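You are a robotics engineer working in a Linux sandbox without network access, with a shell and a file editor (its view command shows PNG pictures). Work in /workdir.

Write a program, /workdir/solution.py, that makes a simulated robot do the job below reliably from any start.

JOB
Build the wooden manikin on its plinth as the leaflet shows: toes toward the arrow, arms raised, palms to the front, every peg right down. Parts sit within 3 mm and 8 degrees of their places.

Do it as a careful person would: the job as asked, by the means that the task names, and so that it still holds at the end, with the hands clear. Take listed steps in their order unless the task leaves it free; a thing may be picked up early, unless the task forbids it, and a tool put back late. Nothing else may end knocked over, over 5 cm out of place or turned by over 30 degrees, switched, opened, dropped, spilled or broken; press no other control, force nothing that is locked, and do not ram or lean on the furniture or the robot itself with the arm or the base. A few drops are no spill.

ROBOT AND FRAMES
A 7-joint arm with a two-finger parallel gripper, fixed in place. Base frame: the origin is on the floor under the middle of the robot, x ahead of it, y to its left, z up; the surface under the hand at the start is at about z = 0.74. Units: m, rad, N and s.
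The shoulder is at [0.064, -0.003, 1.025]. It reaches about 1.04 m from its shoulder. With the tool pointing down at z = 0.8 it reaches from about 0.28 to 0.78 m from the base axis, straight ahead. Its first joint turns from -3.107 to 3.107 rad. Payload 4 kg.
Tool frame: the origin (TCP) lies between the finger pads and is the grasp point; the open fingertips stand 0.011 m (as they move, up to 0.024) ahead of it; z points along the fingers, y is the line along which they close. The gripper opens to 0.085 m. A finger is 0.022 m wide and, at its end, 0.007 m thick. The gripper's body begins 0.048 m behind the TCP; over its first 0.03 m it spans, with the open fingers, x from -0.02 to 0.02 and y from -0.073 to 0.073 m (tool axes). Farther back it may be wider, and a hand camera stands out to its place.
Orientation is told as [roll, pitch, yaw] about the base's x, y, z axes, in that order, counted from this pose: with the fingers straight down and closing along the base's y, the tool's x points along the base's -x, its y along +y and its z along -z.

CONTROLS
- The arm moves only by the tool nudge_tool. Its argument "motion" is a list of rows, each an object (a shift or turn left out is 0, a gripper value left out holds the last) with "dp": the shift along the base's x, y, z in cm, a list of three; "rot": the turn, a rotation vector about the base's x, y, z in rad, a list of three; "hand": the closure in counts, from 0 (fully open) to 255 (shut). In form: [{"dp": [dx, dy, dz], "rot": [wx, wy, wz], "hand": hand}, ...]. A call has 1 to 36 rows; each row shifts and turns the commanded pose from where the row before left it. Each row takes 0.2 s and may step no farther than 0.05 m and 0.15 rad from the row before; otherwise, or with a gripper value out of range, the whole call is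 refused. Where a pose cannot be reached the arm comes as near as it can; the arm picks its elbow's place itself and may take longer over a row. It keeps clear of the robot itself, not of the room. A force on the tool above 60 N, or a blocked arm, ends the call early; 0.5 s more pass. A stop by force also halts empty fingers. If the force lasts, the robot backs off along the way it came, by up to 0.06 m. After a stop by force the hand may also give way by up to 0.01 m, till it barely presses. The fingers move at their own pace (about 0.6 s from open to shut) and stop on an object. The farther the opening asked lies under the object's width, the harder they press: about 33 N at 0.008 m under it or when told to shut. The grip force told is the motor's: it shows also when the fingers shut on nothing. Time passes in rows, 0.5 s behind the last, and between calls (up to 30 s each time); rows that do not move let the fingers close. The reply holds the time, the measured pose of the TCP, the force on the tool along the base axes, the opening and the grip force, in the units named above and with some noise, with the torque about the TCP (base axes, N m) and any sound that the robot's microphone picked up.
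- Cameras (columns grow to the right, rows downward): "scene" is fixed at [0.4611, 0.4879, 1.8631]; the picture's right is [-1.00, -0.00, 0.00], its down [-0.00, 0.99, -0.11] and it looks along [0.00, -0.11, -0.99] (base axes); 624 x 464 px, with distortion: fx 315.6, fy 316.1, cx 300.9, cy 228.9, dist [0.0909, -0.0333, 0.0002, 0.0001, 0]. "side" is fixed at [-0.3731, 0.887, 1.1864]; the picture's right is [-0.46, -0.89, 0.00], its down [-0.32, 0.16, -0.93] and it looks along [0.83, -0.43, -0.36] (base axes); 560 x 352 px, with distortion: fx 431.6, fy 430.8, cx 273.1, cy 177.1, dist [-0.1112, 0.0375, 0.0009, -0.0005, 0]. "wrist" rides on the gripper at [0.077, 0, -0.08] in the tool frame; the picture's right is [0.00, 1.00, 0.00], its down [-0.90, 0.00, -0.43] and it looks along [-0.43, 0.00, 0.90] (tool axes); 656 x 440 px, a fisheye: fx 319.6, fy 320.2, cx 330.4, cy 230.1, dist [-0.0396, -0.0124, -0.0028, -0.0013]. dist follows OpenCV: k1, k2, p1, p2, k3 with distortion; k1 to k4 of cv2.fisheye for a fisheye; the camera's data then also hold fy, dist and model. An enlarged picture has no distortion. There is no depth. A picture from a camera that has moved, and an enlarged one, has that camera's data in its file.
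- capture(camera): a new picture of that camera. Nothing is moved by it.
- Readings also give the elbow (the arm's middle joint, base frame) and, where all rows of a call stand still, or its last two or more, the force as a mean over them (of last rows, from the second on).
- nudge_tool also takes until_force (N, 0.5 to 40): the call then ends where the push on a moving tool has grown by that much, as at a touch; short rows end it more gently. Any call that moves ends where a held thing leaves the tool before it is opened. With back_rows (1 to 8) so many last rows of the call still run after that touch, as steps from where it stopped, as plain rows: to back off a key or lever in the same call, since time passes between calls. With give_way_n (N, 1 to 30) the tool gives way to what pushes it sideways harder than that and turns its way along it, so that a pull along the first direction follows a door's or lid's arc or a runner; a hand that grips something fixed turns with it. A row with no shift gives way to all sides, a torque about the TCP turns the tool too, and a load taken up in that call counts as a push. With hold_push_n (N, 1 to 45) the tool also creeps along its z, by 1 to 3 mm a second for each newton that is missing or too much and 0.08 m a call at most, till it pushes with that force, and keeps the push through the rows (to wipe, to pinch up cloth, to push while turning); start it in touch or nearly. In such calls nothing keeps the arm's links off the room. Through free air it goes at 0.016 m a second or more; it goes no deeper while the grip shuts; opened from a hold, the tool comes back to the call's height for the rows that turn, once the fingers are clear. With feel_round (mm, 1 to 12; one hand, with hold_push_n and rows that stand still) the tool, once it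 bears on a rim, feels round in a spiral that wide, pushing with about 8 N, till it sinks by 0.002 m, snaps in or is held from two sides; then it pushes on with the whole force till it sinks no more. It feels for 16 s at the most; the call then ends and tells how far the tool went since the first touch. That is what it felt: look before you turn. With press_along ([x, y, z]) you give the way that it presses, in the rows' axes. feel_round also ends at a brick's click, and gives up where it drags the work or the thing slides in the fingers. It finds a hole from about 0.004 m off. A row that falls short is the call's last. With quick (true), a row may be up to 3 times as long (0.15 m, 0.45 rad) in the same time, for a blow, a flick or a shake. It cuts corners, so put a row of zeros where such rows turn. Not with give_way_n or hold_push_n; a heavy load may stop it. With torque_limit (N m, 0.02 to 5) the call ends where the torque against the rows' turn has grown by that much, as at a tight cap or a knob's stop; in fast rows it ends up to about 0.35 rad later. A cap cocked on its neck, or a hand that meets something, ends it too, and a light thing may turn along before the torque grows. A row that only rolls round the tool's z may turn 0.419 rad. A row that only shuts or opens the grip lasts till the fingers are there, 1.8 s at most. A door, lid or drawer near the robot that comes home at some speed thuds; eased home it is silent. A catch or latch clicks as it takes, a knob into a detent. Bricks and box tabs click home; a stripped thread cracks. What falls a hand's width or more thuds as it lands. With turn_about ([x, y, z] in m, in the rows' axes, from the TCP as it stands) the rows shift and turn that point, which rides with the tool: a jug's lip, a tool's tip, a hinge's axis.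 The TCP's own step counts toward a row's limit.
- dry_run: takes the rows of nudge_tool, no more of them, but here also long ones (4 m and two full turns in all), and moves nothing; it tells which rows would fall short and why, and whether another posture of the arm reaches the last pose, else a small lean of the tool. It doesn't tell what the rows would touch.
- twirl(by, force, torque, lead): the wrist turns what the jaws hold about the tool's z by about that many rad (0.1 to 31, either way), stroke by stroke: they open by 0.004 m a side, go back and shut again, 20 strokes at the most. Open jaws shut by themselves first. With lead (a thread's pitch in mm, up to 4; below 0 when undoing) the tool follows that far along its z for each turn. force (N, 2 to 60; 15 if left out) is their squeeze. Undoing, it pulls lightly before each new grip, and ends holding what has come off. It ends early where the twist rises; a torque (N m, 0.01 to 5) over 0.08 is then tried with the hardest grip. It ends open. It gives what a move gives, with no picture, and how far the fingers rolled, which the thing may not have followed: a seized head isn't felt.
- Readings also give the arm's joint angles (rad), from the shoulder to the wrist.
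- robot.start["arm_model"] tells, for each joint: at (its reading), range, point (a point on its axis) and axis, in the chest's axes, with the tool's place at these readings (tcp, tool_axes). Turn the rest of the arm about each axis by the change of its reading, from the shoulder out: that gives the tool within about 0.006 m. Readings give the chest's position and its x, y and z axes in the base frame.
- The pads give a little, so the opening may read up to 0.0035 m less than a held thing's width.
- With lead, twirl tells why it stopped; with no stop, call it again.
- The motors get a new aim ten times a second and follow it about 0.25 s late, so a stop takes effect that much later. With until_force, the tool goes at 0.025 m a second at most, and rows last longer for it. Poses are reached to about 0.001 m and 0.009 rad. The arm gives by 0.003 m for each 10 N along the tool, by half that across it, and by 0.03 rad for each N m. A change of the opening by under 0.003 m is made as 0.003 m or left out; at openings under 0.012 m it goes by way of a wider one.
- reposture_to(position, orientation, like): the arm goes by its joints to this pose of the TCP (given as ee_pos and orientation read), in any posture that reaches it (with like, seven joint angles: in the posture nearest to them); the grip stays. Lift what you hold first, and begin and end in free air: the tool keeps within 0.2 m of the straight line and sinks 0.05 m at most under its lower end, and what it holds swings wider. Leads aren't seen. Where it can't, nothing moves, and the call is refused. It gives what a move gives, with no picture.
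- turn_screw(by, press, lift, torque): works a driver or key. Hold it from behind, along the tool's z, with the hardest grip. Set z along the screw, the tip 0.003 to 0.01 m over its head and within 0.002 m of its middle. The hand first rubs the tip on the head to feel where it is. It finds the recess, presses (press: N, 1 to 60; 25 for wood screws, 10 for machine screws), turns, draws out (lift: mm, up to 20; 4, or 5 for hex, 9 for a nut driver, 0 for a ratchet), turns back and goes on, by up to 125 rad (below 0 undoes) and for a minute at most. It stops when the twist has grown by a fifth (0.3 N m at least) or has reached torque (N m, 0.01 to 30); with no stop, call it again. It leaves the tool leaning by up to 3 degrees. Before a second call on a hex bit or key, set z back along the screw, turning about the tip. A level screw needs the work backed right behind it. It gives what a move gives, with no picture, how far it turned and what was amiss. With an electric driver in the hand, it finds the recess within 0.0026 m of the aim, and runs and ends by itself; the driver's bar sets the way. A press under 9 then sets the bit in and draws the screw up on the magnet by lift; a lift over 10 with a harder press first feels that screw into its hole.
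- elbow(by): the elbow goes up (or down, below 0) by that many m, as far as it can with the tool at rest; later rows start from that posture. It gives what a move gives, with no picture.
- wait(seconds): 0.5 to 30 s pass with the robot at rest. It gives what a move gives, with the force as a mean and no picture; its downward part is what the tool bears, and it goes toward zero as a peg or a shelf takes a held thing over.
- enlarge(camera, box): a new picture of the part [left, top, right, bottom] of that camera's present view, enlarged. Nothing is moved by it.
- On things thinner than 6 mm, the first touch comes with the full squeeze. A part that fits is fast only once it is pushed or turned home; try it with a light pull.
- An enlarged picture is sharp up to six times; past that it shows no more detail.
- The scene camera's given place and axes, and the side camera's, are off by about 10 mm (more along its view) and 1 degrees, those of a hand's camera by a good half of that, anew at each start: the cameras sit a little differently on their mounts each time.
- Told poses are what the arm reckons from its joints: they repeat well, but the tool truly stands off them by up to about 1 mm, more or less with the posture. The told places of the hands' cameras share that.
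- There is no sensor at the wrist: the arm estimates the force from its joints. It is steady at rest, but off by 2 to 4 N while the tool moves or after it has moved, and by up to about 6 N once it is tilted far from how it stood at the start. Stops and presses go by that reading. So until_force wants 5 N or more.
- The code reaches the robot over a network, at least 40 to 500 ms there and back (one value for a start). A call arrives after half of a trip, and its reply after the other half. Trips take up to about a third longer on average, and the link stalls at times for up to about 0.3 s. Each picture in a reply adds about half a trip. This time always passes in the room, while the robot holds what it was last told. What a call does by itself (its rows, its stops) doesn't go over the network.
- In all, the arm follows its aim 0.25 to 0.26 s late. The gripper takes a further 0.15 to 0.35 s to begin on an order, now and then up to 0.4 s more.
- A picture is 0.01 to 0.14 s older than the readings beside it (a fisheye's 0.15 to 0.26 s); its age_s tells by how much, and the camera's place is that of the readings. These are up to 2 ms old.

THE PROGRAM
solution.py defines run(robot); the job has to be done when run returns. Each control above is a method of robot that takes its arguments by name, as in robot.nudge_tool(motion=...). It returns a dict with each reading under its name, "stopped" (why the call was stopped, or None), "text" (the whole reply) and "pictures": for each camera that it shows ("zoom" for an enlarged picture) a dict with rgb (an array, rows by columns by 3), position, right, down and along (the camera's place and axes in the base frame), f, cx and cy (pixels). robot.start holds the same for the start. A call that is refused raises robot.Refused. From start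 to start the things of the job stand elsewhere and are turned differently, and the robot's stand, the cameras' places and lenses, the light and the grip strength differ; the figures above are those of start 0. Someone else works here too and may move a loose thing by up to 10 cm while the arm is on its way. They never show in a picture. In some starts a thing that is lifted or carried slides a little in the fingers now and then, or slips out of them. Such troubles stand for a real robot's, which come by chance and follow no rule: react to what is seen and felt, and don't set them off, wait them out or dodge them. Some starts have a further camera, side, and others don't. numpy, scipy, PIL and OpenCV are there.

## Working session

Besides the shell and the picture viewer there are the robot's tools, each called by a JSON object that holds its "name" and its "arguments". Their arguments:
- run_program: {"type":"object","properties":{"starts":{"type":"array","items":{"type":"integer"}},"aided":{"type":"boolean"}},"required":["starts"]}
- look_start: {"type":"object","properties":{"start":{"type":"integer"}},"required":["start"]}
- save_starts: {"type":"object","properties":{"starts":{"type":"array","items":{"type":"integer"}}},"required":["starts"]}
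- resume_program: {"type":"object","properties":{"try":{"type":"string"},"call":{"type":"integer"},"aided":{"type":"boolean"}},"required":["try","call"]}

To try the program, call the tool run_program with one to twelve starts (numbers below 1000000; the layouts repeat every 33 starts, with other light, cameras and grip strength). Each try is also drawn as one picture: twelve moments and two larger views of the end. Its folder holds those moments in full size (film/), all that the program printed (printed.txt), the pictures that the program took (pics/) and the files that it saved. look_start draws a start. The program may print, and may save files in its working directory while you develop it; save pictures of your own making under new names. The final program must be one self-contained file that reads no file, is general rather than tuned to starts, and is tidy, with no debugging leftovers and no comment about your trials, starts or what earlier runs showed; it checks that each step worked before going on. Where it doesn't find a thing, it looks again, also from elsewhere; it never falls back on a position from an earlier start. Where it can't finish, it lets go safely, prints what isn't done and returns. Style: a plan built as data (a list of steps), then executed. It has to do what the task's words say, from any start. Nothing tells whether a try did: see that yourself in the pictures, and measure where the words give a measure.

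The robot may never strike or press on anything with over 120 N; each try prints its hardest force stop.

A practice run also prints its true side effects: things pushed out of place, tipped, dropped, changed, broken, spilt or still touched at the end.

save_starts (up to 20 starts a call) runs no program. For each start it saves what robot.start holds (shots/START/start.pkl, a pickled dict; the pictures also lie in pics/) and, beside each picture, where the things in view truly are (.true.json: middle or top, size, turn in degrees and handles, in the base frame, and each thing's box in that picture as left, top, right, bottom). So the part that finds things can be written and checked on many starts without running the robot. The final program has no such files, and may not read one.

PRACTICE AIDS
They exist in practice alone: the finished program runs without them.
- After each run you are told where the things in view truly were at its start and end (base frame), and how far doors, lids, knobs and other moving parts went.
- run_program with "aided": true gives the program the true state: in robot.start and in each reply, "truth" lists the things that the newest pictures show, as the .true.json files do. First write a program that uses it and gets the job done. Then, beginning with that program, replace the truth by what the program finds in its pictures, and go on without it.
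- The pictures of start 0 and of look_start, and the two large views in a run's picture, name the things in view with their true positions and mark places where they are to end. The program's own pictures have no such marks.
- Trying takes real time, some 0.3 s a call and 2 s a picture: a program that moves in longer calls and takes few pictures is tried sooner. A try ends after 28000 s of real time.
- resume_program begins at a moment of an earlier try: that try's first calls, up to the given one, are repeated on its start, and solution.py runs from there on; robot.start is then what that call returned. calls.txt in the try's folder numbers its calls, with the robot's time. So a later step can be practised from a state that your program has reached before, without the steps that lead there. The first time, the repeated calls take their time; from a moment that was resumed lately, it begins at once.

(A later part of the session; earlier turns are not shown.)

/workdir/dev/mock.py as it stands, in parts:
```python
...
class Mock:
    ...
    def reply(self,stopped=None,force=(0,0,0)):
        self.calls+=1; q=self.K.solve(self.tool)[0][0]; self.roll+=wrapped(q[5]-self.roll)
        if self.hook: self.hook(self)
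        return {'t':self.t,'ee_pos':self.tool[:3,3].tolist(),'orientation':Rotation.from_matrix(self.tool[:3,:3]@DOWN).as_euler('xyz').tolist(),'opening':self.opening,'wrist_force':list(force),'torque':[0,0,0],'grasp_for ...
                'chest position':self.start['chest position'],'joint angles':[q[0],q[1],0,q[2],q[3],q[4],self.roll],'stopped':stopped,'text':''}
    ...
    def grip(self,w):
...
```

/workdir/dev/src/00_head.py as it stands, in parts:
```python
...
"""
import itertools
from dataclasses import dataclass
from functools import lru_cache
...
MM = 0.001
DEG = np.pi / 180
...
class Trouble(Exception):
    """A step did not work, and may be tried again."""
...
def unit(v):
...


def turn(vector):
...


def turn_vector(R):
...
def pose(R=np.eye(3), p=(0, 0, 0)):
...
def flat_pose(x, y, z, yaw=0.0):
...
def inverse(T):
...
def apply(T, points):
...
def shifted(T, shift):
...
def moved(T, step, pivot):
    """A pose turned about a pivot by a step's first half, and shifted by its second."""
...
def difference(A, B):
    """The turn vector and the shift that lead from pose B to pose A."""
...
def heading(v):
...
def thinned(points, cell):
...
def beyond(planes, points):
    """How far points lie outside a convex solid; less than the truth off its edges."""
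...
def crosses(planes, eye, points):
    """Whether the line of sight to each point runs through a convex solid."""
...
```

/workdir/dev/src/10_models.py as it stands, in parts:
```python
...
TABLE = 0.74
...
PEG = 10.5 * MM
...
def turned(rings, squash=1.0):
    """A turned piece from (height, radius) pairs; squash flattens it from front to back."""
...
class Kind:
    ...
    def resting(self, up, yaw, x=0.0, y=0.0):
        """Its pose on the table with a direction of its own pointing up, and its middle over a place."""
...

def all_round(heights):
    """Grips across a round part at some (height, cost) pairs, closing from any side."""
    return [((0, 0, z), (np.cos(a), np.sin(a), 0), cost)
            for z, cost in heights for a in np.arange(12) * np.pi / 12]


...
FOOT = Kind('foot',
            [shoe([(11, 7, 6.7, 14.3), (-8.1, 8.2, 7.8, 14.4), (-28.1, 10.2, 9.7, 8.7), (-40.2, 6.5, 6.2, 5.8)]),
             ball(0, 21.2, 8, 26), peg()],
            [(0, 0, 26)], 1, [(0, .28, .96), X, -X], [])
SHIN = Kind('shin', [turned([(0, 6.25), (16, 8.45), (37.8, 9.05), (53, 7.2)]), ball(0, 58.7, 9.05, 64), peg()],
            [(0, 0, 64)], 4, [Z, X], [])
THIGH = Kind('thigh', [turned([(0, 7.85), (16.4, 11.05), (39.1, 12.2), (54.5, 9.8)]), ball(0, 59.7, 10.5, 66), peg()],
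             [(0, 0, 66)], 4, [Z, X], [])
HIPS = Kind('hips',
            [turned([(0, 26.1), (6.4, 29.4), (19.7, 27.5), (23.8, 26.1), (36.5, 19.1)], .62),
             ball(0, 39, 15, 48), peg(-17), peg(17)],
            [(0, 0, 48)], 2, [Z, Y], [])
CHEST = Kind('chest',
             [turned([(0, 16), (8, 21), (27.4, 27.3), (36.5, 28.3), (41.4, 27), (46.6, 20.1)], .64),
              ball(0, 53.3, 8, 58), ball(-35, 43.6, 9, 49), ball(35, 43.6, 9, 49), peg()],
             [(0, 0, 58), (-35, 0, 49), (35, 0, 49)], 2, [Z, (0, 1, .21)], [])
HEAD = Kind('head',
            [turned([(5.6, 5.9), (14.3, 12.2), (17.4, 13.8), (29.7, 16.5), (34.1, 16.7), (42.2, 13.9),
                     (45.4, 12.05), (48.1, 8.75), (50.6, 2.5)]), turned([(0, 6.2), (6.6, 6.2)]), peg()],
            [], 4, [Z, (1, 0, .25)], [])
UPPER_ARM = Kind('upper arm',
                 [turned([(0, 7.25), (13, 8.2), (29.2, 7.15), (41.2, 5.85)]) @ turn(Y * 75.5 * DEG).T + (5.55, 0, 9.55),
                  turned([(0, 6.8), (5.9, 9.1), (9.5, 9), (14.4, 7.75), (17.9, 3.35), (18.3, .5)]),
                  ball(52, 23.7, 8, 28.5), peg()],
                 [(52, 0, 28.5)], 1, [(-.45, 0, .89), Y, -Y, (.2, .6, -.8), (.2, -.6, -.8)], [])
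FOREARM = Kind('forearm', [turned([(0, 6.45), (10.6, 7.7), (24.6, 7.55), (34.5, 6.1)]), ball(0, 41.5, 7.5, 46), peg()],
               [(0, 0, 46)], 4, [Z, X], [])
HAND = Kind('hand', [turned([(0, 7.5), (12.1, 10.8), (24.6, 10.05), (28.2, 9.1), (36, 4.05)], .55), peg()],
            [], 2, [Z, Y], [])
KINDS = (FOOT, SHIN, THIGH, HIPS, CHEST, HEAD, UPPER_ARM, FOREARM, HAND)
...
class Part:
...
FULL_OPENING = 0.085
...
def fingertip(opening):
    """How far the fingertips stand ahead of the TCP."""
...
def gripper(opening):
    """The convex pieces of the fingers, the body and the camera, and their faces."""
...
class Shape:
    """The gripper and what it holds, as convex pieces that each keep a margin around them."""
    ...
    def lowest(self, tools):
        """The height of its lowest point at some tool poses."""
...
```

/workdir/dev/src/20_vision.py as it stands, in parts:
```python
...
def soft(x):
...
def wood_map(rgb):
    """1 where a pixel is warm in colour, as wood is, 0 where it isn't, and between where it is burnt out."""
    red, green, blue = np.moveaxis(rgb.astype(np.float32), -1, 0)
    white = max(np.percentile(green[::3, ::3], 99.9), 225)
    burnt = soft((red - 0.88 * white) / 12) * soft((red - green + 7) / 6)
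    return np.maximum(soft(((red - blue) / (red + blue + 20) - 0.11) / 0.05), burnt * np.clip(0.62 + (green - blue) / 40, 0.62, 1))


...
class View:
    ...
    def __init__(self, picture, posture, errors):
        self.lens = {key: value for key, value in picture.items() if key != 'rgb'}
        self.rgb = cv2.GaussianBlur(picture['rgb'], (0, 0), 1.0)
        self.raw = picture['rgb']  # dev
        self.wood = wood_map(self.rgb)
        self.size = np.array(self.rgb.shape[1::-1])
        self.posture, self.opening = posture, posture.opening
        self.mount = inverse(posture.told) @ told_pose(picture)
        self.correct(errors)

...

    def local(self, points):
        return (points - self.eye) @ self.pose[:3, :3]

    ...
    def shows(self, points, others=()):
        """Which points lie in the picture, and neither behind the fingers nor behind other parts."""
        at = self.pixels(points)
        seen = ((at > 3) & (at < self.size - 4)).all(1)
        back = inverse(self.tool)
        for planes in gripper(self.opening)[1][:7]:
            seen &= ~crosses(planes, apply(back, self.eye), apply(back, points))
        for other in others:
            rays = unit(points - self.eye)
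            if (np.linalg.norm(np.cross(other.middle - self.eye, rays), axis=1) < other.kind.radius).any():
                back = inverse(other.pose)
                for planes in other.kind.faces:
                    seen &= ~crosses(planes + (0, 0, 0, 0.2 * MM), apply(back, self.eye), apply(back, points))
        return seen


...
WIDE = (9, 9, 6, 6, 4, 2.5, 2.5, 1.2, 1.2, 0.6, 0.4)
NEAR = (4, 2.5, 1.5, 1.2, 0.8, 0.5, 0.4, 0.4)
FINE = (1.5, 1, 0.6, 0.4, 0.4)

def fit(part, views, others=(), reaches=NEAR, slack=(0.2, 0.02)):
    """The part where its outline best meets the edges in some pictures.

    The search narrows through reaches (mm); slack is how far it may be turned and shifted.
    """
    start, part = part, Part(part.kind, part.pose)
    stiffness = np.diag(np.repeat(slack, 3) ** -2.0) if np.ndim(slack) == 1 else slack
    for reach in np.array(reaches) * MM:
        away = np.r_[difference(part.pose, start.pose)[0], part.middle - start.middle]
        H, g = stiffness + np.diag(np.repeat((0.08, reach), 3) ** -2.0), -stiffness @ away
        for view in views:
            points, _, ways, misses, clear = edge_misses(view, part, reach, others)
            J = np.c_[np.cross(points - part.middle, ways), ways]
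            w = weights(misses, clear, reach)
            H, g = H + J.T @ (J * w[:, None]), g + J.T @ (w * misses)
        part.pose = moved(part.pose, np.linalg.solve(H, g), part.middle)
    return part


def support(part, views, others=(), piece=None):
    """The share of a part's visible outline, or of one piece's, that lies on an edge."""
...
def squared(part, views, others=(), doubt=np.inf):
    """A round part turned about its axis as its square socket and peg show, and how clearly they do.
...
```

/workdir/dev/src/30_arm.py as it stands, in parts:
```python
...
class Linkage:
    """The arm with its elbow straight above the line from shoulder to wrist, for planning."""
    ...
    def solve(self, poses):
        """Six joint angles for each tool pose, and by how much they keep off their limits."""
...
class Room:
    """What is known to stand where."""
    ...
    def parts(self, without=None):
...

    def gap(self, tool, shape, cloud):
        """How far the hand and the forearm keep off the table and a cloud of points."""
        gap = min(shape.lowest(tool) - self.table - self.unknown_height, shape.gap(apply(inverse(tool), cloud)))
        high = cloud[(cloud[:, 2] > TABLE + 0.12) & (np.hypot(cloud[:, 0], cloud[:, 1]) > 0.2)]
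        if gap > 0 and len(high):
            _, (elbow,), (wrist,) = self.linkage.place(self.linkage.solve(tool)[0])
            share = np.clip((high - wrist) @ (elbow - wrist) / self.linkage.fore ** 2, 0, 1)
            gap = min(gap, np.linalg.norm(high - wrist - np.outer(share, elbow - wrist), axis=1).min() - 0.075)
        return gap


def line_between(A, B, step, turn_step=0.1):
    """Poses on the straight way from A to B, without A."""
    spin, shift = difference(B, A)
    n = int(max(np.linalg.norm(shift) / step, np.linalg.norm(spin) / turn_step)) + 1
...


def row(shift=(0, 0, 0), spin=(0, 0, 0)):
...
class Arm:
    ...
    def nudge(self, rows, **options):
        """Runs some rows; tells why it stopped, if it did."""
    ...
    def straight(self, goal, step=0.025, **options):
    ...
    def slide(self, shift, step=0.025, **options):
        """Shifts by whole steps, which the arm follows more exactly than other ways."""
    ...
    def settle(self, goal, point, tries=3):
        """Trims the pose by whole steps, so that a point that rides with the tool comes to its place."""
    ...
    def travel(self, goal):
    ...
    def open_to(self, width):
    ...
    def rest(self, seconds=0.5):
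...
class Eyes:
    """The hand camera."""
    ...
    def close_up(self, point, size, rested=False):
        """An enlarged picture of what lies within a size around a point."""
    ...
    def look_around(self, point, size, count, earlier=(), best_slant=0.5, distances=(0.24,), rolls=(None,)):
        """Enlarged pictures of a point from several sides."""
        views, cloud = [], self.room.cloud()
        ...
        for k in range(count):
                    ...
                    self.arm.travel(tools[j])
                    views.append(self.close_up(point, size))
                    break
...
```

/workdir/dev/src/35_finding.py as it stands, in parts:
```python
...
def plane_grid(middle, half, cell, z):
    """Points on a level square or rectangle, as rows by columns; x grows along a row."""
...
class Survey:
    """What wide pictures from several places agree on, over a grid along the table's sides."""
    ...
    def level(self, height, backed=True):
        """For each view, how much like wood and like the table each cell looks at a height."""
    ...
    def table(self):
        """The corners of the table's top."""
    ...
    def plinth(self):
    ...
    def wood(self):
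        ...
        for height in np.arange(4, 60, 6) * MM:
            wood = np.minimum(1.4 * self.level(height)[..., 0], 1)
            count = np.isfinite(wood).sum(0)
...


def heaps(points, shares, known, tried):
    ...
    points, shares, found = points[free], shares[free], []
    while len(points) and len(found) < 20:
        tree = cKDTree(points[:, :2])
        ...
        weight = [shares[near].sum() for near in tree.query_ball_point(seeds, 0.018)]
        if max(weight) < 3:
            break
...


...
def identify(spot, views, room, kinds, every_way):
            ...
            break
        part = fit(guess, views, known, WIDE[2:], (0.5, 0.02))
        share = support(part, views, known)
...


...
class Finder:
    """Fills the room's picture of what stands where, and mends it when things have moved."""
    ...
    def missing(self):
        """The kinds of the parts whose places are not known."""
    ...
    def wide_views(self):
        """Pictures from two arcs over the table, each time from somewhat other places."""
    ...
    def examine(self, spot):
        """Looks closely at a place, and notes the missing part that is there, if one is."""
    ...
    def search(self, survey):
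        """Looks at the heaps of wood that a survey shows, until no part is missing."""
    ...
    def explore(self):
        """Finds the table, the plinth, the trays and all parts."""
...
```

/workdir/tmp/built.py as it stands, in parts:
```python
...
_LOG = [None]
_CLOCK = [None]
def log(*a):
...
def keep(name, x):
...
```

View /workdir/tmp/a.png

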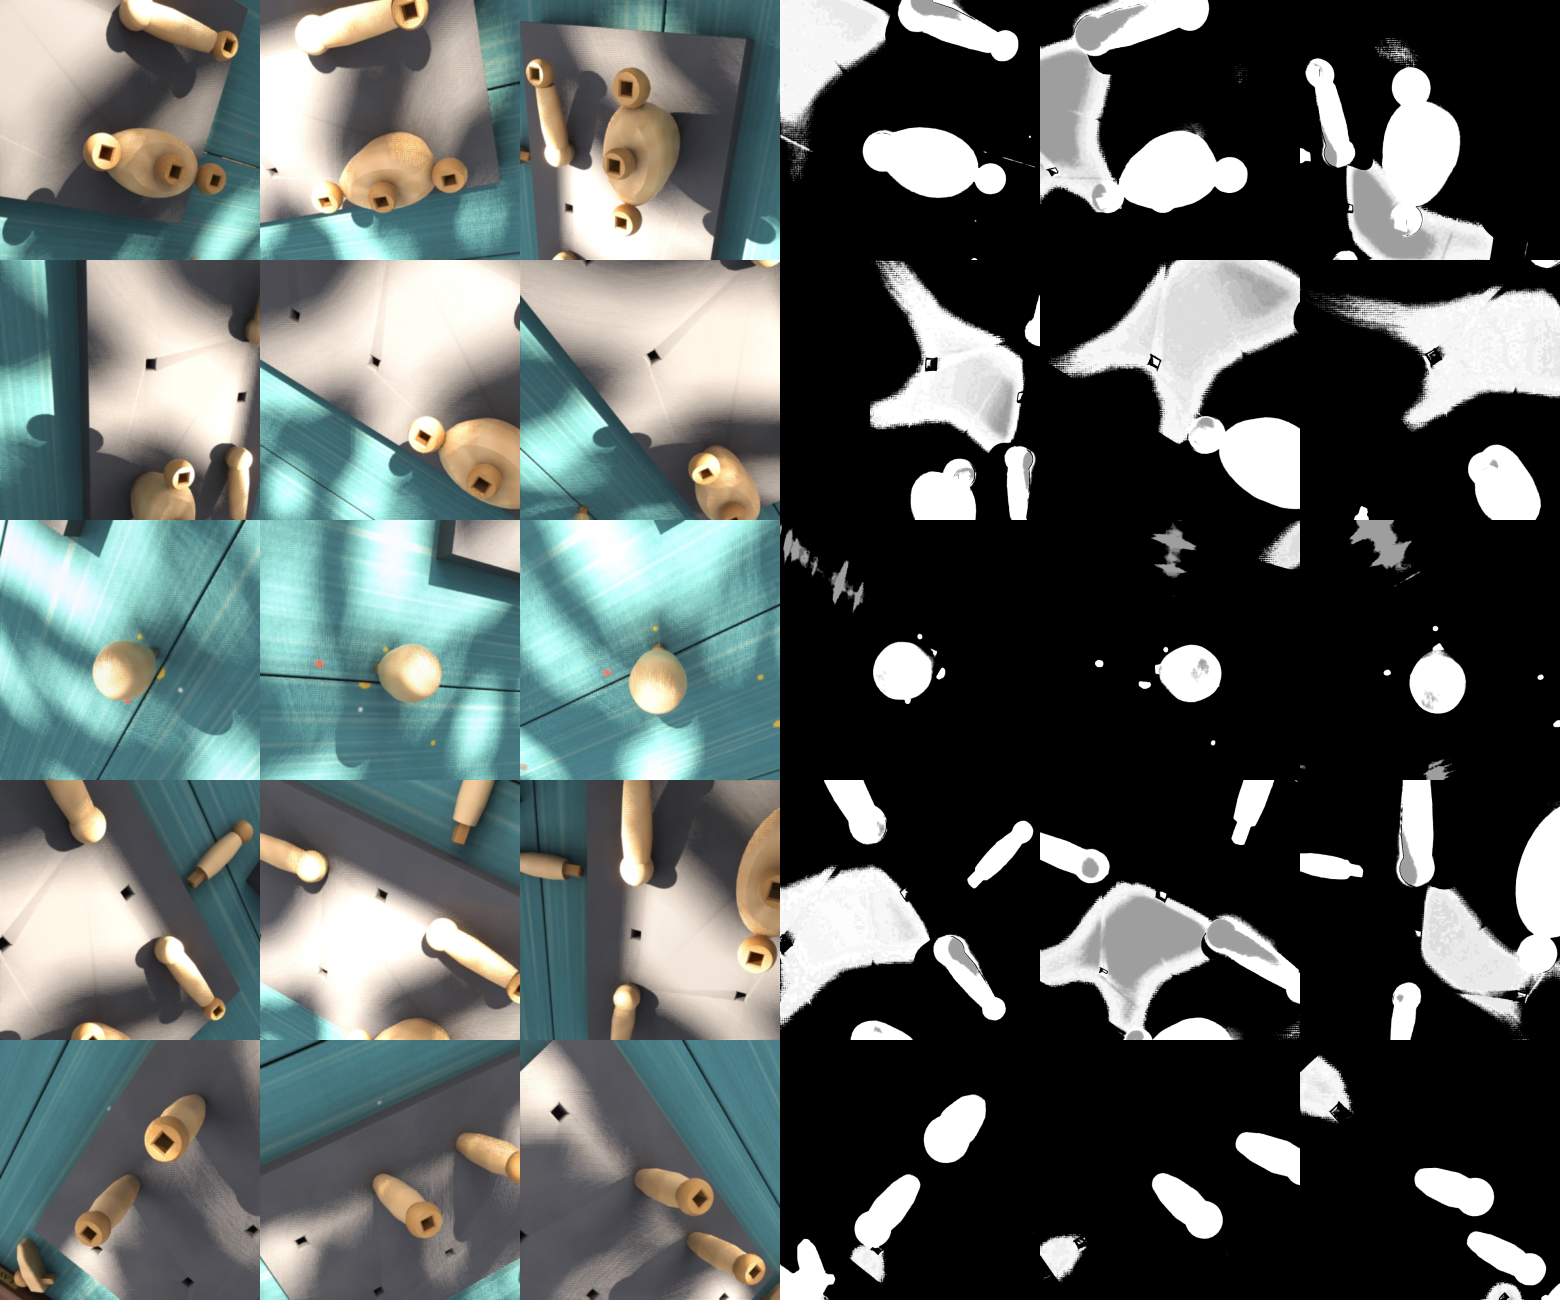

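```bash
cd /workdir/dev; python3 - <<'EOF'
s=open('src/20_vision.py').read()
s=s.replace("burnt = soft((red - 0.88 * white) / 12) * soft((red - green + 7) / 6)","burnt = soft((red - 0.94 * white) / 10) * soft((red - green + 7) / 6)")
s=s.replace("burnt * np.clip(0.62 + (green - blue) / 40, 0.62, 1))","burnt * np.clip((green - blue) / 34, 0.55, 1))")
s=s.replace('''    def local(self, points):''','''    def carried_to(self, tool):
        """The same picture of a held part, had it been taken at another pose of the tool."""
        view = copy.copy(self)
        view.tool, view.pose = tool, tool @ inverse(self.tool) @ self.pose
        view.eye = view.pose[:3, 3]
        return view

    def local(self, points):''')
s=s.replace('''def fit(part, views, others=(), reaches=NEAR, slack=(0.2, 0.02)):
    """The part where its outline best meets the edges in some pictures.

    The search narrows through reaches (mm); slack is how far it may be turned and shifted.
    """
    start, part = part, Part(part.kind, part.pose)
    stiffness = np.diag(np.repeat(slack, 3) ** -2.0) if np.ndim(slack) == 1 else slack
''','''def slack(turns, shifts, axes=np.eye(3)):
    """The stiffness that lets a fit turn by so many degrees about some axes, and shift by so many mm along them."""
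    both = np.kron(np.eye(2), axes)
    return both @ np.diag(np.r_[np.ones(3) * turns * DEG, np.ones(3) * shifts * MM] ** -2.0) @ both.T


def fit(part, views, others=(), reaches=NEAR, stiffness=slack(12, 20)):
    """The part where its outline best meets the edges in some pictures; the search narrows through reaches (mm)."""
    start, part = part, Part(part.kind, part.pose)
''')
open('src/20_vision.py','w').write(s)
s=open('src/00_head.py').read()
s=s.replace("import itertools\n","import copy\nimport itertools\n")
open('src/00_head.py','w').write(s)
s=open('src/35_finding.py').read()
s=s.replace("WIDE[2:], (0.5, 0.02))","WIDE[2:], slack(30, 20))").replace("np.minimum(1.4 * self.level(height)[..., 0], 1)","np.minimum(1.2 * self.level(height)[..., 0], 1)")
s=s.replace("while len(points) and len(found) < 20:","while len(points) and len(found) < 30:").replace("if max(weight) < 3:","if max(weight) < 2:")
s+='''
    def find_again(self, kind, near):
        """Looks for a part that is not where it was: first around a place, then over the whole table."""
        for k in range(4):
            if kind not in self.missing():
                return
            views = self.wide_views() if k % 2 else self.eyes.look_around(np.r_[near[:2], TABLE], None, 4, distances=(0.33,))
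            self.search(Survey(self.room, self.corners, views))
        if kind in self.missing():
            raise Trouble(f'a {kind.name} is not to be found')
'''
open('src/35_finding.py','w').write(s)
s=open('src/30_arm.py').read()
s=s.replace("views.append(self.close_up(point, size))","views.append(self.close_up(point, size) if size else self.wide())")
s=s.replace('"""Enlarged pictures of a point from several sides."""','"""Pictures of a point from several sides; enlarged ones if a size is given."""')
open('src/30_arm.py','w').write(s)

s=open('src/10_models.py').read()
s=s.replace('''def all_round(heights):
    """Grips across a round part at some (height, cost) pairs, closing from any side."""
    return [((0, 0, z), (np.cos(a), np.sin(a), 0), cost)
            for z, cost in heights for a in np.arange(12) * np.pi / 12]
''','''def all_round(point, cost, axis=Z):
    """Grips across a round piece, closing from any side."""
    return [(point, turn(unit(axis) * a) @ Y, cost) for a in np.arange(12) * np.pi / 12]


END_TO_END = ((0, 0, 10), Z, 1.0)
''')
s=s.replace("1, [(0, .28, .96), X, -X], [])","1, [(0, .28, .96), X, -X],\n            [((0, -2, 8), X, 0), ((0, 0, 3.5), Y, 0.8), END_TO_END, *all_round((0, 0, 21.2), 0.6)])")
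s=s.replace("[(0, 0, 64)], 4, [Z, X], [])","[(0, 0, 64)], 4, [Z, X], [*all_round((0, 0, 37.8), 0), *all_round((0, 0, 58.7), 0.8), END_TO_END])")
s=s.replace("[(0, 0, 66)], 4, [Z, X], [])","[(0, 0, 66)], 4, [Z, X], [*all_round((0, 0, 39.1), 0), *all_round((0, 0, 59.7), 0.8), END_TO_END])")
s=s.replace("2, [Z, Y], [])\nCHEST","2, [Z, Y], [((0, 0, 8), Y, 0), ((0, 0, 8), X, 0.5), *all_round((0, 0, 39), 0.9)])\nCHEST")
s=s.replace("2, [Z, (0, 1, .21)], [])","2, [Z, (0, 1, .21)],\n             [((0, 0, 35), Y, 0), ((0, 0, 31), X, 0.6), END_TO_END, *all_round((0, 0, 53.3), 1.1)])")
s=s.replace("4, [Z, (1, 0, .25)], [])","4, [Z, (1, 0, .25)], [*all_round((0, 0, 32.5), 0), END_TO_END])")
s=s.replace("(.2, -.6, -.8)], [])","(.2, -.6, -.8)],\n                 [((0, 0, 7.5), Y, 0), ((0, 0, 8), (52, 0, 15.7), 1.0), ((0, 0, 8), Z, 1.2),\n                  *all_round((19, 0, 13), 0.3, (4, 0, 1)), *all_round((52, 0, 23.7), 1.5)])")
s=s.replace("[(0, 0, 46)], 4, [Z, X], [])","[(0, 0, 46)], 4, [Z, X], [*all_round((0, 0, 24.6), 0), *all_round((0, 0, 41.5), 0.8), END_TO_END])")
s=s.replace("[], 2, [Z, Y], [])","[], 2, [Z, Y], [((0, 0, 19), Y, 0), ((0, 0, 17), X, 0.3), END_TO_END])")
open('src/10_models.py','w').write(s)
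EOF
cat > src/40_plan.py <<'EOF'


# ---------------------------------------------------------------- choosing grips

STANDOFF, LIFT = 0.05, 0.045      # how far the empty hand goes straight along its fingers, and a part straight up
OPEN_BY = 8 * MM                  # how much wider than a part the fingers open


def backed_off(tools, distance=STANDOFF):
    return tools @ flat_pose(0, 0, -distance)


def raised(tools, height=LIFT):
    return flat_pose(0, 0, height) @ tools


@lru_cache(maxsize=None)
def grip_table(kind):
    """All grips on a kind of part: the tool's poses in the part's frame, the widths and the costs."""
    poses, widths, costs = [], [], []
    for point, line, cost in kind.grips:
        along = np.arange(-0.07, 0.07, 0.0001)
        inside = along[np.min([beyond(planes, point + np.outer(along, line)) for planes in kind.faces], 0) < 0]
        middle, width = point + line * (inside[0] + inside[-1]) / 2, inside[-1] - inside[0]
        down = unit(np.cross(line, np.cross(line, Z if abs(line[2]) < 0.9 else Y)))
        for y, angle in itertools.product((line, -line), np.arange(24) * np.pi / 12):
            z = turn(line * angle) @ down
            R = np.c_[np.cross(y, z), y, z]
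            for bite, aside in itertools.product((4, 7, 12), (-6.5, 0, 6.5)):
                poses.append(pose(R, middle - R @ (aside * MM, 0, fingertip(width) - bite * MM)))
                widths.append(width)
                costs.append(cost + {4: 0.45, 7: 0.12, 12: 0}[bite] + 0.3 * (aside != 0))
    return np.array(poses), np.array(widths), np.array(costs)


@lru_cache(maxsize=None)
def grip_fits(kind, k):
    """Whether the fingers meet the part where the grip means them to, and nowhere else."""
    poses, widths, _ = grip_table(kind)
    return Shape(widths[k] + 1.6 * MM).gap(apply(inverse(poses[k]), kind.skin)) > 0


class Site:
    """A pose of a part, with what each grip costs there: for taking the part, or for leaving it."""

    def __init__(self, room, kind, T, cloud, final=False):
        self.room, self.kind, self.pose, self.cloud, self.final = room, kind, T, cloud, final
        grips, self.widths, _ = grip_table(kind)
        self.tools = T @ grips
        self.costs = self.rough_costs(self.tools, self.widths)
        self.surcharges = {}

    def rough_costs(self, tools, widths):
        """Costs from reach, tilt and the table alone; inf where a grip is out of the question."""
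        tilt = np.arccos(np.clip(-tools[:, 2, 2], -1, 1))
        costs = np.where(tilt < 78 * DEG, 0.5 * (tilt / (60 * DEG)) ** 2, np.inf)
        for width in np.unique(widths.round(3)):
            those = np.flatnonzero((widths.round(3) == width) & np.isfinite(costs))
            height = np.minimum(Shape(width).lowest(tools[those]), Shape(min(width + OPEN_BY, FULL_OPENING)).lowest(tools[those]))
            costs[those] += self.nearness(height - min(self.room.table, apply(self.pose, self.kind.corners)[:, 2].min()))
        those = np.flatnonzero(np.isfinite(costs))
        if len(those):
            margin = np.min([self.room.linkage.solve(T)[1] for T in (tools[those], backed_off(tools[those]), raised(tools[those]))], 0)
            costs[those] += np.where(margin > 0.02, 1.5 * np.maximum(0.3 - margin, 0), np.inf)
        if self.final:
            sight = unit(tools[:, :3] @ (0.077, 0, -0.08, 1) - self.pose[:3, 3])
            slant = np.arccos(sight[:, 2]) / DEG
            costs += np.maximum(slant - 35, 0) / 30 + np.maximum(14 - slant, 0) / 60
        return costs

    @staticmethod
    def nearness(gap):
        return np.where(gap > 1.2 * MM, 0.7 * np.clip(1 - gap / (5 * MM), 0, 1), np.inf)

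    def surcharge(self, tool, width):
        """What the nearness of other things adds to a grip's cost."""
        shut, wide = Shape(width), Shape(min(width + OPEN_BY, FULL_OPENING))
        gap = np.inf
        for T, shape in ((tool, wide), (raised(tool, 0.02), shut), (raised(tool), shut),
                         (backed_off(tool, 0.022), wide), (backed_off(tool), wide)):
            gap = min(gap, shape.gap(apply(inverse(T), self.cloud)), self.room.forearm_gap(T, self.cloud))
            if gap < 1.2 * MM:
                break
        return float(self.nearness(gap))

    def extra(self, k):
        if k not in self.surcharges:
            self.surcharges[k] = self.surcharge(self.tools[k], self.widths[k]) if grip_fits(self.kind, k) else np.inf
        return self.surcharges[k]


@dataclass
class Move:
    cost: float
    grip: np.ndarray      # the tool's pose in the part's frame
    width: float
    target: Site


class Planner:
    REGRIP = 2.0          # the cost of putting a part down on the way

    def __init__(self, room):
        self.room = room

    def goal_sites(self, kind, goal, without=None):
        cloud = self.room.cloud(apply(goal, kind.middle), without)
        return [Site(self.room, kind, goal @ T, cloud, True) for T in kind.turns]

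    def best_move(self, source, targets, onward, limit=np.inf):
        """The cheapest way to carry a part from a site to one of some others, each with a cost to go on from it."""
        grips, widths, own = grip_table(source.kind)
        costs = np.array([own + source.costs + target.costs + more for target, more in zip(targets, onward)])
        best = None
        for flat in np.argsort(costs, axis=None):
            j, k = divmod(flat, len(own))
            if costs[j, k] >= limit:
                break
            if costs[j, k] + source.extra(k) < limit and costs[j, k] + source.extra(k) + targets[j].extra(k) < limit:
                best = Move(costs[j, k] + source.extra(k) + targets[j].extra(k), grips[k], widths[k], targets[j])
                limit = best.cost - 0.05
        return best

    def free_places(self, near, without=None, count=2):
        """Places on the table with room around them, in easy reach."""
        grid = plane_grid((0.3, 0), 0.7, 0.015, TABLE).reshape(-1, 3)
        radius = np.linalg.norm(grid[:, :2], axis=1)
        grid = grid[(radius > 0.36) & (radius < 0.74) & (grid[:, 0] > 0.15) & (self.room.inside(grid) > 0.07)]
        room_around = cKDTree(self.room.cloud(without=without)[:, :2]).query(grid[:, :2])[0]
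        merit = (np.minimum(room_around, 0.1) - 0.05 * np.linalg.norm(grid - near, axis=1)
                 - 0.15 * np.abs(np.linalg.norm(grid[:, :2], axis=1) - 0.55)
                 - 0.4 * np.maximum(0.22 - np.linalg.norm(grid - self.room.plinth.middle, axis=1), 0)
                 - (room_around < 0.05))
        places = []
        for _ in range(count):
            places.append(grid[merit.argmax()])
            merit -= np.linalg.norm(grid - places[-1], axis=1) < 0.15
        return places

    def rest_sites(self, kind, place, without=None):
        """The ways in which a part can rest at a place."""
        cloud = self.room.cloud(place, without)
        ups = [up for rest in kind.rests for up in thinned(np.array([T[:3, :3] @ rest for T in kind.turns]), 0.3)]
        return [Site(self.room, kind, raised(kind.resting(up, yaw, *place[:2]), self.room.table - TABLE), cloud)
                for up in ups for yaw in np.arange(8) * np.pi / 4]

    def next_move(self, part, goal):
        """The next thing to do with a loose part: into its place if that goes well, else to a better rest."""
        source = Site(self.room, part.kind, part.pose, self.room.cloud(part.middle, part))
        goals = self.goal_sites(part.kind, goal, part)
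        best = self.best_move(source, goals, np.zeros(len(goals)))
        if best and best.cost < 3.2:
            return best
        for place in self.free_places(part.middle, part):
            rests = self.rest_sites(part.kind, place, part)
            moves = [self.best_move(rest, goals, np.zeros(len(goals)), 3.2) for rest in rests]
            onward = np.array([move.cost + self.REGRIP if move else np.inf for move in moves])
            best = self.best_move(source, rests, onward, best.cost if best else np.inf) or best
            if not best:
                moves = [self.best_move(rest, rests, onward, 12) for rest in rests]
                best = self.best_move(source, rests, [move.cost + self.REGRIP if move else np.inf for move in moves])
            if best:
                break
        return best
EOF
python3 - <<'EOF'
s=open('/workdir/dev/src/30_arm.py').read()
a=s.index("    def gap(self, tool, shape, cloud):"); b=s.index("def line_between")
s=s[:a]+'''    def forearm_gap(self, tool, cloud):
        high = cloud[cloud[:, 2] > TABLE + 0.12]
        high = high[np.hypot(high[:, 0], high[:, 1]) > 0.17]
        _, (elbow,), (wrist,) = self.linkage.place(self.linkage.solve(tool)[0])
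        share = np.clip((high - wrist) @ (elbow - wrist) / self.linkage.fore ** 2, 0, 1)
        return np.linalg.norm(high - wrist - np.outer(share, elbow - wrist), axis=1).min(initial=1) - 0.07

    def gap(self, tool, shape, cloud):
        """How far the hand and the forearm keep off the table and a cloud of points."""
        return min(shape.lowest(tool) - self.table - self.unknown_height, shape.gap(apply(inverse(tool), cloud)),
                   self.forearm_gap(tool, cloud))


'''+s[b:]
open('/workdir/dev/src/30_arm.py','w').write(s)
EOF
cat > src/50_job.py <<'EOF'


# ---------------------------------------------------------------- the job

@dataclass(frozen=True)
class Step:
    name: str
    kind: Kind
    sockets: tuple        # (the name of a part, the number of its socket) for each peg
    turn: float = 0.0     # about the vertical, from the plinth


PLAN = [
    Step('right foot', FOOT, (('plinth', 0),)),
    Step('left foot', FOOT, (('plinth', 1),)),
    Step('right shin', SHIN, (('right foot', 0),)),
    Step('left shin', SHIN, (('left foot', 0),)),
    Step('right thigh', THIGH, (('right shin', 0),)),
    Step('left thigh', THIGH, (('left shin', 0),)),
    Step('hips', HIPS, (('right thigh', 0), ('left thigh', 0))),
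    Step('chest', CHEST, (('hips', 0),)),
    Step('head', HEAD, (('chest', 0),)),
    Step('right upper arm', UPPER_ARM, (('chest', 1),), np.pi),
    Step('left upper arm', UPPER_ARM, (('chest', 2),)),
    Step('right forearm', FOREARM, (('right upper arm', 0),)),
    Step('left forearm', FOREARM, (('left upper arm', 0),)),
    Step('right hand', HAND, (('right forearm', 0),)),
    Step('left hand', HAND, (('left forearm', 0),)),
]


def like(part, model):
    """Of a part's poses that look alike, the one that is turned most like a model."""
    return max((part.pose @ T for T in part.kind.turns), key=lambda T: np.trace(T[:3, :3].T @ model[:3, :3]))


class Builder:
    def __init__(self, robot):
        self.room = Room(Linkage(robot.start))
        self.arm = Arm(robot, self.room)
        _CLOCK[0] = self.arm  # dev
        self.eyes = Eyes(robot, self.arm)
        self.finder = Finder(robot, self.eyes, [step.kind for step in PLAN])
        self.planner = Planner(self.room)
        self.width = 0.0                # of the part in the fingers
        self.last_seen = {}             # where a part of each kind was, that has gone missing

    # ------------------------------------------------------------ the figure

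    def part(self, name):
        return self.room.plinth if name == 'plinth' else self.room.built[name]

    def mouths(self, step):
        return np.array([apply(self.part(name).pose, self.part(name).kind.sockets[k]) for name, k in step.sockets])

    def goal(self, step):
        """Where a step's part belongs, by where the parts under it are."""
        mouths = self.mouths(step)
        yaw = heading(mouths[1] - mouths[0]) if len(mouths) > 1 else heading(self.room.plinth.pose[:3, 0]) + step.turn
        return flat_pose(*mouths.mean(0), yaw)

    # ------------------------------------------------------------ taking and holding

    def held(self):
        return Part(self.arm.held.kind, self.arm.tool @ self.arm.held.pose)

    def lose(self, part):
        if part in self.room.loose:
            self.room.loose.remove(part)
        self.last_seen[part.kind] = part.middle

    def check_hold(self):
        if self.arm.held and self.arm.opening < 0.5 * self.width:
            self.lose(self.held())
            self.arm.held = None
            raise Trouble('a part slipped out of the fingers')

    def look_again(self, part, views):
        """Corrects a loose part's pose by some close pictures."""
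        others = self.room.parts(part)
        seen = fit(part, views, others, NEAR, slack((2, 2, 3), (2, 2, 0.5)))
        share = support(seen, views, others)
        log('   at pick', (seen.middle - part.middle) * 1e3, difference(seen.pose, part.pose)[0] / DEG, '%.2f' % share)  # dev
        if share < 0.45:
            keep('gone', (part, views))  # dev
            self.lose(part)
            raise Trouble(f'a {part.kind.name} is not where it was')
        part.pose = seen.pose

    def take(self, part, move):
        arm, size = self.arm, 2.6 * part.kind.radius
        arm.open_to(move.width + OPEN_BY)
        arm.travel(backed_off(part.pose @ move.grip))
        views = [self.eyes.close_up(part.middle, size)]
        self.look_again(part, views)
        tip = Z * fingertip(move.width)
        arm.settle(backed_off(part.pose @ move.grip), tip)
        if arm.straight(part.pose @ move.grip, 0.005, until_force=7):
            arm.straight(backed_off(arm.tool))
            self.lose(part)
            raise Trouble('the fingers met something on their way to a part')
        arm.settle(part.pose @ move.grip, tip)
        arm.open_to(0.0)
        log('   closed %.1f for %.1f' % (arm.opening * 1e3, move.width * 1e3), arm.force, arm.reply['grasp_force'])  # dev
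        if abs(arm.opening - move.width + 0.5 * MM) > 3.5 * MM:
            arm.open_to(move.width + OPEN_BY)
            arm.straight(backed_off(arm.tool))
            self.lose(part)
            raise Trouble(f'the fingers did not close on the {part.kind.name}')
        self.room.loose.remove(part)
        held = inverse(arm.tool) @ part.pose
        arm.held = Part(part.kind, shifted(held, -Y * (held @ move.grip @ (*tip, 1))[1]))
        self.width = move.width
        arm.nudge([row(Z * 0.003)] * 5 + [row(Z * 0.01)] * 3)
        self.check_hold()

    def measure_held(self, views):
        """Finds how the part lies in the fingers, also after it has slid."""
        tool, before = self.arm.tool, self.held()
        views = [view.carried_to(tool) for view in views]
        loose = slack((3, 10, 4), (4, 0.6, 4), tool[:3, :3])
        part = fit(before, views, (), NEAR, loose)
        if support(part, views) < 0.55:
            pads = apply(tool, Z * 0.012)
            starts = [Part(part.kind, moved(before.pose, np.r_[tool[:3, 1] * angle * DEG, -Z * drop * MM], pads))
                      for angle in (0, -15, 15, -35, 35) for drop in (0, 8)]
            found = [fit(start, views, (), WIDE, slack((6, 20, 8), (10, 1, 10), tool[:3, :3])) for start in starts]
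            part = max(part, *found, key=lambda p: support(p, views))
        spin, shift = difference(part.pose, before.pose)[0], part.middle - before.middle
        sight = unit(part.middle - views[0].eye)
        log('   in hand', shift @ tool[:3, :3] * 1e3, spin @ tool[:3, :3] / DEG, 'ray %.2f' % (shift @ sight * 1e3), 'sup %.2f' % support(part, views))  # dev
        if np.linalg.norm(np.cross(shift, sight)) < 1.0 * MM and np.linalg.norm(spin) < 4 * DEG:
            part = fit(before, views, (), FINE, slack((2, 3, 3), 0.5, tool[:3, :3]))
        turned_part, lead = squared(part, views, (), 6 * DEG)
        if part.kind.ways == 4: log('      square %.1f lead %.1f' % (turn_vector(part.pose[:3, :3].T @ turned_part.pose[:3, :3])[2] / DEG, lead))  # dev
        if support(part, views) < 0.35:
            keep('held', (part, views[0], before))  # dev
            raise Trouble('the part in the fingers is not seen well')
        self.arm.held = Part(part.kind, inverse(tool) @ (turned_part if lead > 1 else part).pose)

    def let_go(self):
        self.arm.open_to(self.width + OPEN_BY - 2 * MM)
        part, self.arm.held = self.held(), None
        self.arm.straight(backed_off(self.arm.tool), 0.01)
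        return part

    def put_down(self, rest):
        """Sets the held part on the table, in a pose of rest."""
        arm = self.arm
        arm.travel(raised(rest @ inverse(arm.held.pose)))
        self.measure_held([self.eyes.close_up(self.held().middle, 2.6 * arm.held.kind.radius + 0.01)])
        tool = rest @ inverse(arm.held.pose)
        arm.straight(raised(tool, 0.008), 0.01, until_force=7)
        arm.settle(raised(tool, 0.004), arm.held.middle)
        arm.slide(-Z * 0.006, 0.001, until_force=5)
        self.check_hold()
        part = self.let_go()
        self.last_seen[part.kind] = part.middle
        self.finder.examine(part.middle)

    # ------------------------------------------------------------ pegs into sockets

    def spying_poses(self, step, tool):
        """Two poses above the goal from which the camera sees past the held part to the sockets."""
        arm, shape, cloud = self.arm, self.arm.shape(), self.room.cloud(self.mouths(step).mean(0))
        rim = np.vstack([mouth + turned([(-4 * MM, 9 * MM)])[::2] for mouth in self.mouths(step)])
        solids = gripper(arm.opening)[1][:7] + [planes @ inverse(arm.held.pose) for planes in arm.held.kind.faces]
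        shifts, merits = [], []
        for shift in itertools.product(*[np.arange(-2, 3) * 0.015] * 2, (0.028, 0.045)):
            T = shifted(tool, shift)
            if arm.linkage.solve(T)[1][0] > 0 and self.room.gap(T, shape, cloud) > 4 * MM:
                hidden = np.any([crosses(planes, self.eyes.mount[:3, 3], apply(inverse(T), rim)) for planes in solids], 0)
                shifts.append(shift)
                merits.append(-hidden.mean() - 3 * np.linalg.norm(shift))
        if not shifts:
            raise Trouble('there is no room above the socket')
        shifts, sight = np.array(shifts), unit(rim.mean(0) - apply(tool, self.eyes.mount[:3, 3]))
        last = shifts[np.argmax(merits)]
        first = shifts[np.argmax(merits + 8 * np.minimum(np.linalg.norm(np.cross(shifts - last, sight), axis=1), 0.05))]
        return shifted(tool, first), shifted(tool, last)

    def look_at_sockets(self, step):
        middle = self.mouths(step).mean(0)
        if step.sockets[0][0] == 'plinth':
            return self.eyes.close_up(self.room.plinth.middle, 0.19)
        return self.eyes.close_up(middle - Z * 0.012, 0.1)

    def measure_sockets(self, step, views):
        """Corrects the poses of the parts under a step by (picture, held part) pairs."""
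        for name in {name for name, _ in step.sockets}:
            part = self.part(name)
            for view, held in views:
                view.hiding = [held]
            pictures, others = [view for view, _ in views], self.room.parts(part)
            seen = fit(part, pictures, others, NEAR, slack((0.7, 0.7, 1.5), (1.5, 1.5, 0.25)))
            share = support(seen, pictures, others)
            log('   socket', name, (seen.middle - part.middle) * 1e3, difference(seen.pose, part.pose)[0] / DEG, '%.2f' % share)  # dev
            if share < 0.3:
                keep('socket', (part, pictures))  # dev
                raise Trouble(f'the {name} is not seen where it was')
            part.pose = seen.pose

    def tool_for(self, step, twin):
        return self.goal(step) @ twin @ inverse(self.arm.held.pose)

    def height_left(self, step):
        """How far the held part is above its place, by the arm's readings."""
        return self.held().pose[2, 3] - self.goal(step)[2, 3]

    def insert(self, step, twin):
        """Brings the held part over its sockets and pushes it home; twin is the turn of the part that it takes."""
        arm, sockets, in_hand = self.arm, [], []
        for T in self.spying_poses(step, self.tool_for(step, twin)):
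            arm.travel(T)
            sockets.append((self.look_at_sockets(step), self.held()))
            in_hand.append(self.eyes.close_up(self.held().middle, 2.3 * step.kind.radius + 0.012, True))
        self.measure_held(in_hand)
        self.measure_sockets(step, sockets)
        tool, tip = self.tool_for(step, twin), apply(arm.held.pose, -Z * PEG)
        arm.travel(raised(tool, 0.026))
        arm.straight(raised(tool, PEG + 3 * MM), 0.005, until_force=6)
        arm.settle(raised(tool, PEG + 3 * MM), tip)
        log('   settled', (apply(arm.tool, tip) - apply(tool, tip)) * 1e3, difference(arm.tool, tool)[0] / DEG)  # dev
        trail = [(self.held(), self.eyes.close_up(self.goal(step)[:3, 3], 0.08))]  # dev
        base = arm.force
        for left in (7, 3, -1.5):
            stopped = arm.slide(-Z * (self.height_left(step) - left * MM), 0.001, until_force=6)
            trail += [(self.held(), self.eyes.close_up(self.goal(step)[:3, 3], 0.08))]  # dev
            log('   down to %.1f' % (self.height_left(step) * 1e3), arm.force - base, bool(stopped))  # dev
            if stopped:
                break
        keep('insert', (step.name, [self.part(n) for n, _ in step.sockets], trail, sockets, in_hand))  # dev
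        self.check_hold()
        if self.height_left(step) > 8 * MM:
            arm.slide(Z * 0.02, 0.005)
            raise Trouble(f'the {step.name} missed its socket')
        self.let_go()
        self.room.built[step.name] = Part(step.kind, self.goal(step))

    def inspect(self, step):
        """Measures how a built part sits; gives how far it stands above its place."""
        part = self.room.built[step.name]
        views = self.eyes.look_around(part.middle - Z * 0.01, 0.13, 2, best_slant=0.9, distances=(0.22,))
        others = self.room.parts(part)
        found = [fit(Part(part.kind, raised(part.pose, h)), views, others, NEAR, slack(4, (3, 3, 6))) for h in (0, 4 * MM, 8 * MM)]
        seen = max(found, key=lambda p: support(p, views, others))
        seen = squared(seen, views, others, 5 * DEG)[0]
        goal = self.goal(step)
        log('   SITS', (seen.pose - goal)[:3, 3] * 1e3, difference(seen.pose, goal)[0] / DEG, '%.2f' % support(seen, views, others))  # dev
        keep('sits', (step.name, seen, views))  # dev
        part.pose = seen.pose
        return seen.pose[2, 3] - goal[2, 3]

    def do(self, step):
        while not self.arm.held:
            if not any(part.kind is step.kind for part in self.room.loose):
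                self.finder.find_again(step.kind, self.last_seen.get(step.kind, self.room.plinth.middle))
            moves = [(self.planner.next_move(part, self.goal(step)), part) for part in self.room.loose if part.kind is step.kind]
            move, part = min(moves, key=lambda m: m[0].cost if m[0] else np.inf)
            if not move:
                raise Trouble(f'there is no way to take the {step.name}')
            log('==', step.name, 'cost %.2f' % move.cost, 'final' * move.target.final, 'w %.1f' % (move.width * 1e3), 'tilts %.0f %.0f' % tuple(np.arccos(-(T @ move.grip)[2, 2]) / DEG for T in (part.pose, move.target.pose)), 'tcp', move.grip[:3, 3] * 1e3)  # dev
            self.take(part, move)
            if not move.target.final:
                self.put_down(move.target.pose)
            self.twin = inverse(self.goal(step)) @ move.target.pose
        self.insert(step, self.twin)
        self.inspect(step)

    def build(self):
        self.arm.slide(Z * max(0.0, 1.07 - self.arm.tool[2, 3]))
        self.finder.explore()
        keep('room', dict(table=self.room.table, edges=self.room.edges, leaflet=self.room.leaflet, trays=self.room.trays, plinth=self.room.plinth, loose=self.room.loose, errors=self.arm.errors))  # dev
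        log('explored; missing', [k.name for k in self.finder.missing()], 'surveys', self.finder.surveys, self.arm.errors * 1e3)  # dev
        for step in PLAN:
            for _ in range(3):
                try:
                    self.do(step)
                    break
                except Trouble as trouble:
                    log('TROUBLE', trouble)  # dev
                    try:
                        self.check_hold()
                    except Trouble:
                        pass
            else:
                return
        log('DONE cpu', _time.process_time())  # dev


def run(robot):
    _LOG[0] = _LOG[0] or open('log.txt', 'w')  # dev
    Builder(robot).build()
EOF
python3 - <<'EOF'
s=open('/workdir/dev/src/20_vision.py').read()
s=s.replace("        self.posture, self.opening = posture, posture.opening\n","        self.posture, self.opening = posture, posture.opening\n        self.hiding = []                # parts that were in the fingers when it was taken\n")
s=s.replace("        for other in others:\n            rays","        for other in (*others, *self.hiding):\n            rays")
open('/workdir/dev/src/20_vision.py','w').write(s)
EOF
cat > /workdir/tmp/u.py <<'EOF'
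import os; os.environ['OMP_NUM_THREADS']=os.environ['OPENBLAS_NUM_THREADS']='1'
import sys; sys.path.insert(0,'/workdir/dev')
from mock import *
cv2.setNumThreads(1)
LOG[0]=sys.stdout
robot=Mock(int(sys.argv[1])); run(robot); print(robot.pics,robot.calls,[e for e in robot.events if e[1] not in('gripped','seated')])
EOF
cd /workdir; timeout 570 python3 tmp/u.py 0 2>&1 | cut -c1-140 | grep -v "heap\|spot\|lead" > tmp/u.txt; head -32 tmp/u.txt; echo ...;  grep "==\|TROUB\|HIT\|RIM" tmp/u.txt; tail -8 tmp/u.txt
```

```text
  25 leaflet [0.19, 0.24] [0.34 0.51] -119.23609478631107
  56 plinth [457.   452.01 759.94] support 0.76 [ 0.54 -0.64  3.32  0.31 -1.62  1.09  0.04 -0.02  0.01  0.03 -0.06]
  56 arrow 0.0 1.2749245
  56 leaflet [0.19, 0.11] [0.34 1.07] 75.76390521368891
 292 explored; missing [] surveys 1 [ 0.59 -0.63  3.19  0.33 -1.61  0.99  0.03  0.01 -0.01 -0.   -0.  ]
 292 == right foot cost 0.64 final w 15.8 tilts 16 0 tcp [-0.    0.   33.65]
 299    at pick [ 0.03 -0.07  0.02] [0.15 0.1  0.02] 0.97
 303    MOCK gripped foot 0.2
 305    closed 16.2 for 15.8 [0 0 0] 33.0
 313    in hand [ 0.13  0.25 -0.15] [ 0.34 -0.26  0.83] ray -0.20 sup 0.79
 313    socket plinth [-0.06 -0.08  0.09] [ 0.01 -0.02  0.01] 0.71
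 317    settled [ 0.12 -0.02 13.05] [0.55 0.11 0.04]
 320    down to 7.0 [0 0 0] False
 322    down to 3.0 [0 0 0] False
 324       stopped: force [0 0 6]
 324    down to 0.0 [0 0 0] True
 324    MOCK seated foot [-0.23  0.12  0.18]
 338    SITS [ 0.41 -0.63  0.09] [-3.13 -1.7   0.27] 0.63
 338 == left foot cost 0.97 final w 15.8 tilts 16 0 tcp [-0.   -0.   38.65]
 345    at pick [-0.04  0.03 -0.04] [ 0.14 -0.07  0.04] 0.97
 349    MOCK gripped foot 0.4
 350    closed 15.5 for 15.8 [0 0 0] 33.0
 361    in hand [-0.04 -0.02 -0.  ] [-0.06  0.02  0.06] ray 0.03 sup 0.82
 361    socket plinth [ 0.06  0.1  -0.  ] [-0.03  0.   -0.01] 0.72
 365    settled [-0.06 -0.1  13.97] [0.34 0.03 0.25]
 368    down to 7.0 [0 0 0] False
 370    down to 3.0 [0 0 0] False
 371       stopped: force [0 0 6]
 372    down to -0.0 [0 0 0] True
 372    MOCK seated foot [-0.03 -0.06  0.09]
 383    SITS [ 0.39 -0.54  0.02] [-2.34 -2.23 -1.29] 0.67
 383 == right shin cost 0.00 final w 18.0 tilts 0 0 tcp [-0.   -0.   50.19]
...
 292 == right foot cost 0.64 final w 15.8 tilts 16 0 tcp [-0.    0.   33.65]
 338 == left foot cost 0.97 final w 15.8 tilts 16 0 tcp [-0.   -0.   38.65]
 383 == right shin cost 0.00 final w 18.0 tilts 0 0 tcp [-0.   -0.   50.19]
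 428 == left shin cost 0.06 final w 18.0 tilts 15 15 tcp [ 0.83 -3.1  49.77]
 479 == right thigh cost 1.17 final w 24.3 tilts 42 45 tcp [16.7  -0.05 46.61]
 526 == left thigh cost 2.00 final w 24.2 tilts 19 75 tcp [20.4  -5.47 38.03]
 610 == hips cost 1.89 final w 29.6 tilts 51 60 tcp [-14.01   3.75  47.37]
 655 == chest cost 0.49 final w 36.0 tilts 30 30 tcp [ 5.56  0.   44.63]
 698 == head cost 0.06 final w 33.2 tilts 15 15 tcp [ 2.96  0.   43.53]
 751 == right upper arm cost 0.48 final w 18.0 tilts 15 15 tcp [ 3.21  0.   19.47]
 797 == left upper arm cost 3.70  w 16.2 tilts 15 15 tcp [ 9.09  5.1  30.14]
 849 == left upper arm cost 0.75 final w 16.2 tilts 12 15 tcp [14.49  0.   29.85]
 894 == right forearm cost 0.06 final w 15.0 tilts 15 15 tcp [-0.84 -3.12 36.64]
 986 == left forearm cost 0.06 final w 15.0 tilts 15 15 tcp [-0.   -3.23 36.64]
1222 == right hand cost 0.36 final w 21.0 tilts 15 15 tcp [ 0.    3.18 28.86]
2829 == left hand cost 0.64 final w 21.0 tilts 15 15 tcp [ 0.    3.18 28.86]
8777    down to 2.6 [0 0 0] False
8779       stopped: force [0 0 6]
8779    down to -0.4 [0 0 0] True
8779    MOCK seated hand [ 0.13  0.06 -0.28]
8783    MOCK IK limit
17213    SITS [0.24 0.   0.08] [-0.01 -0.43 -0.4 ] 0.70
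17213 DONE cpu 495.338465268
244 2617 [(561, 'IK', 'limit'), (601, 'IK', 'limit'), (719, 'IK', 'limit'), (828, 'put', 'upper arm', np.float64(-0.1), 1), (835, 'IK', 'lim
```

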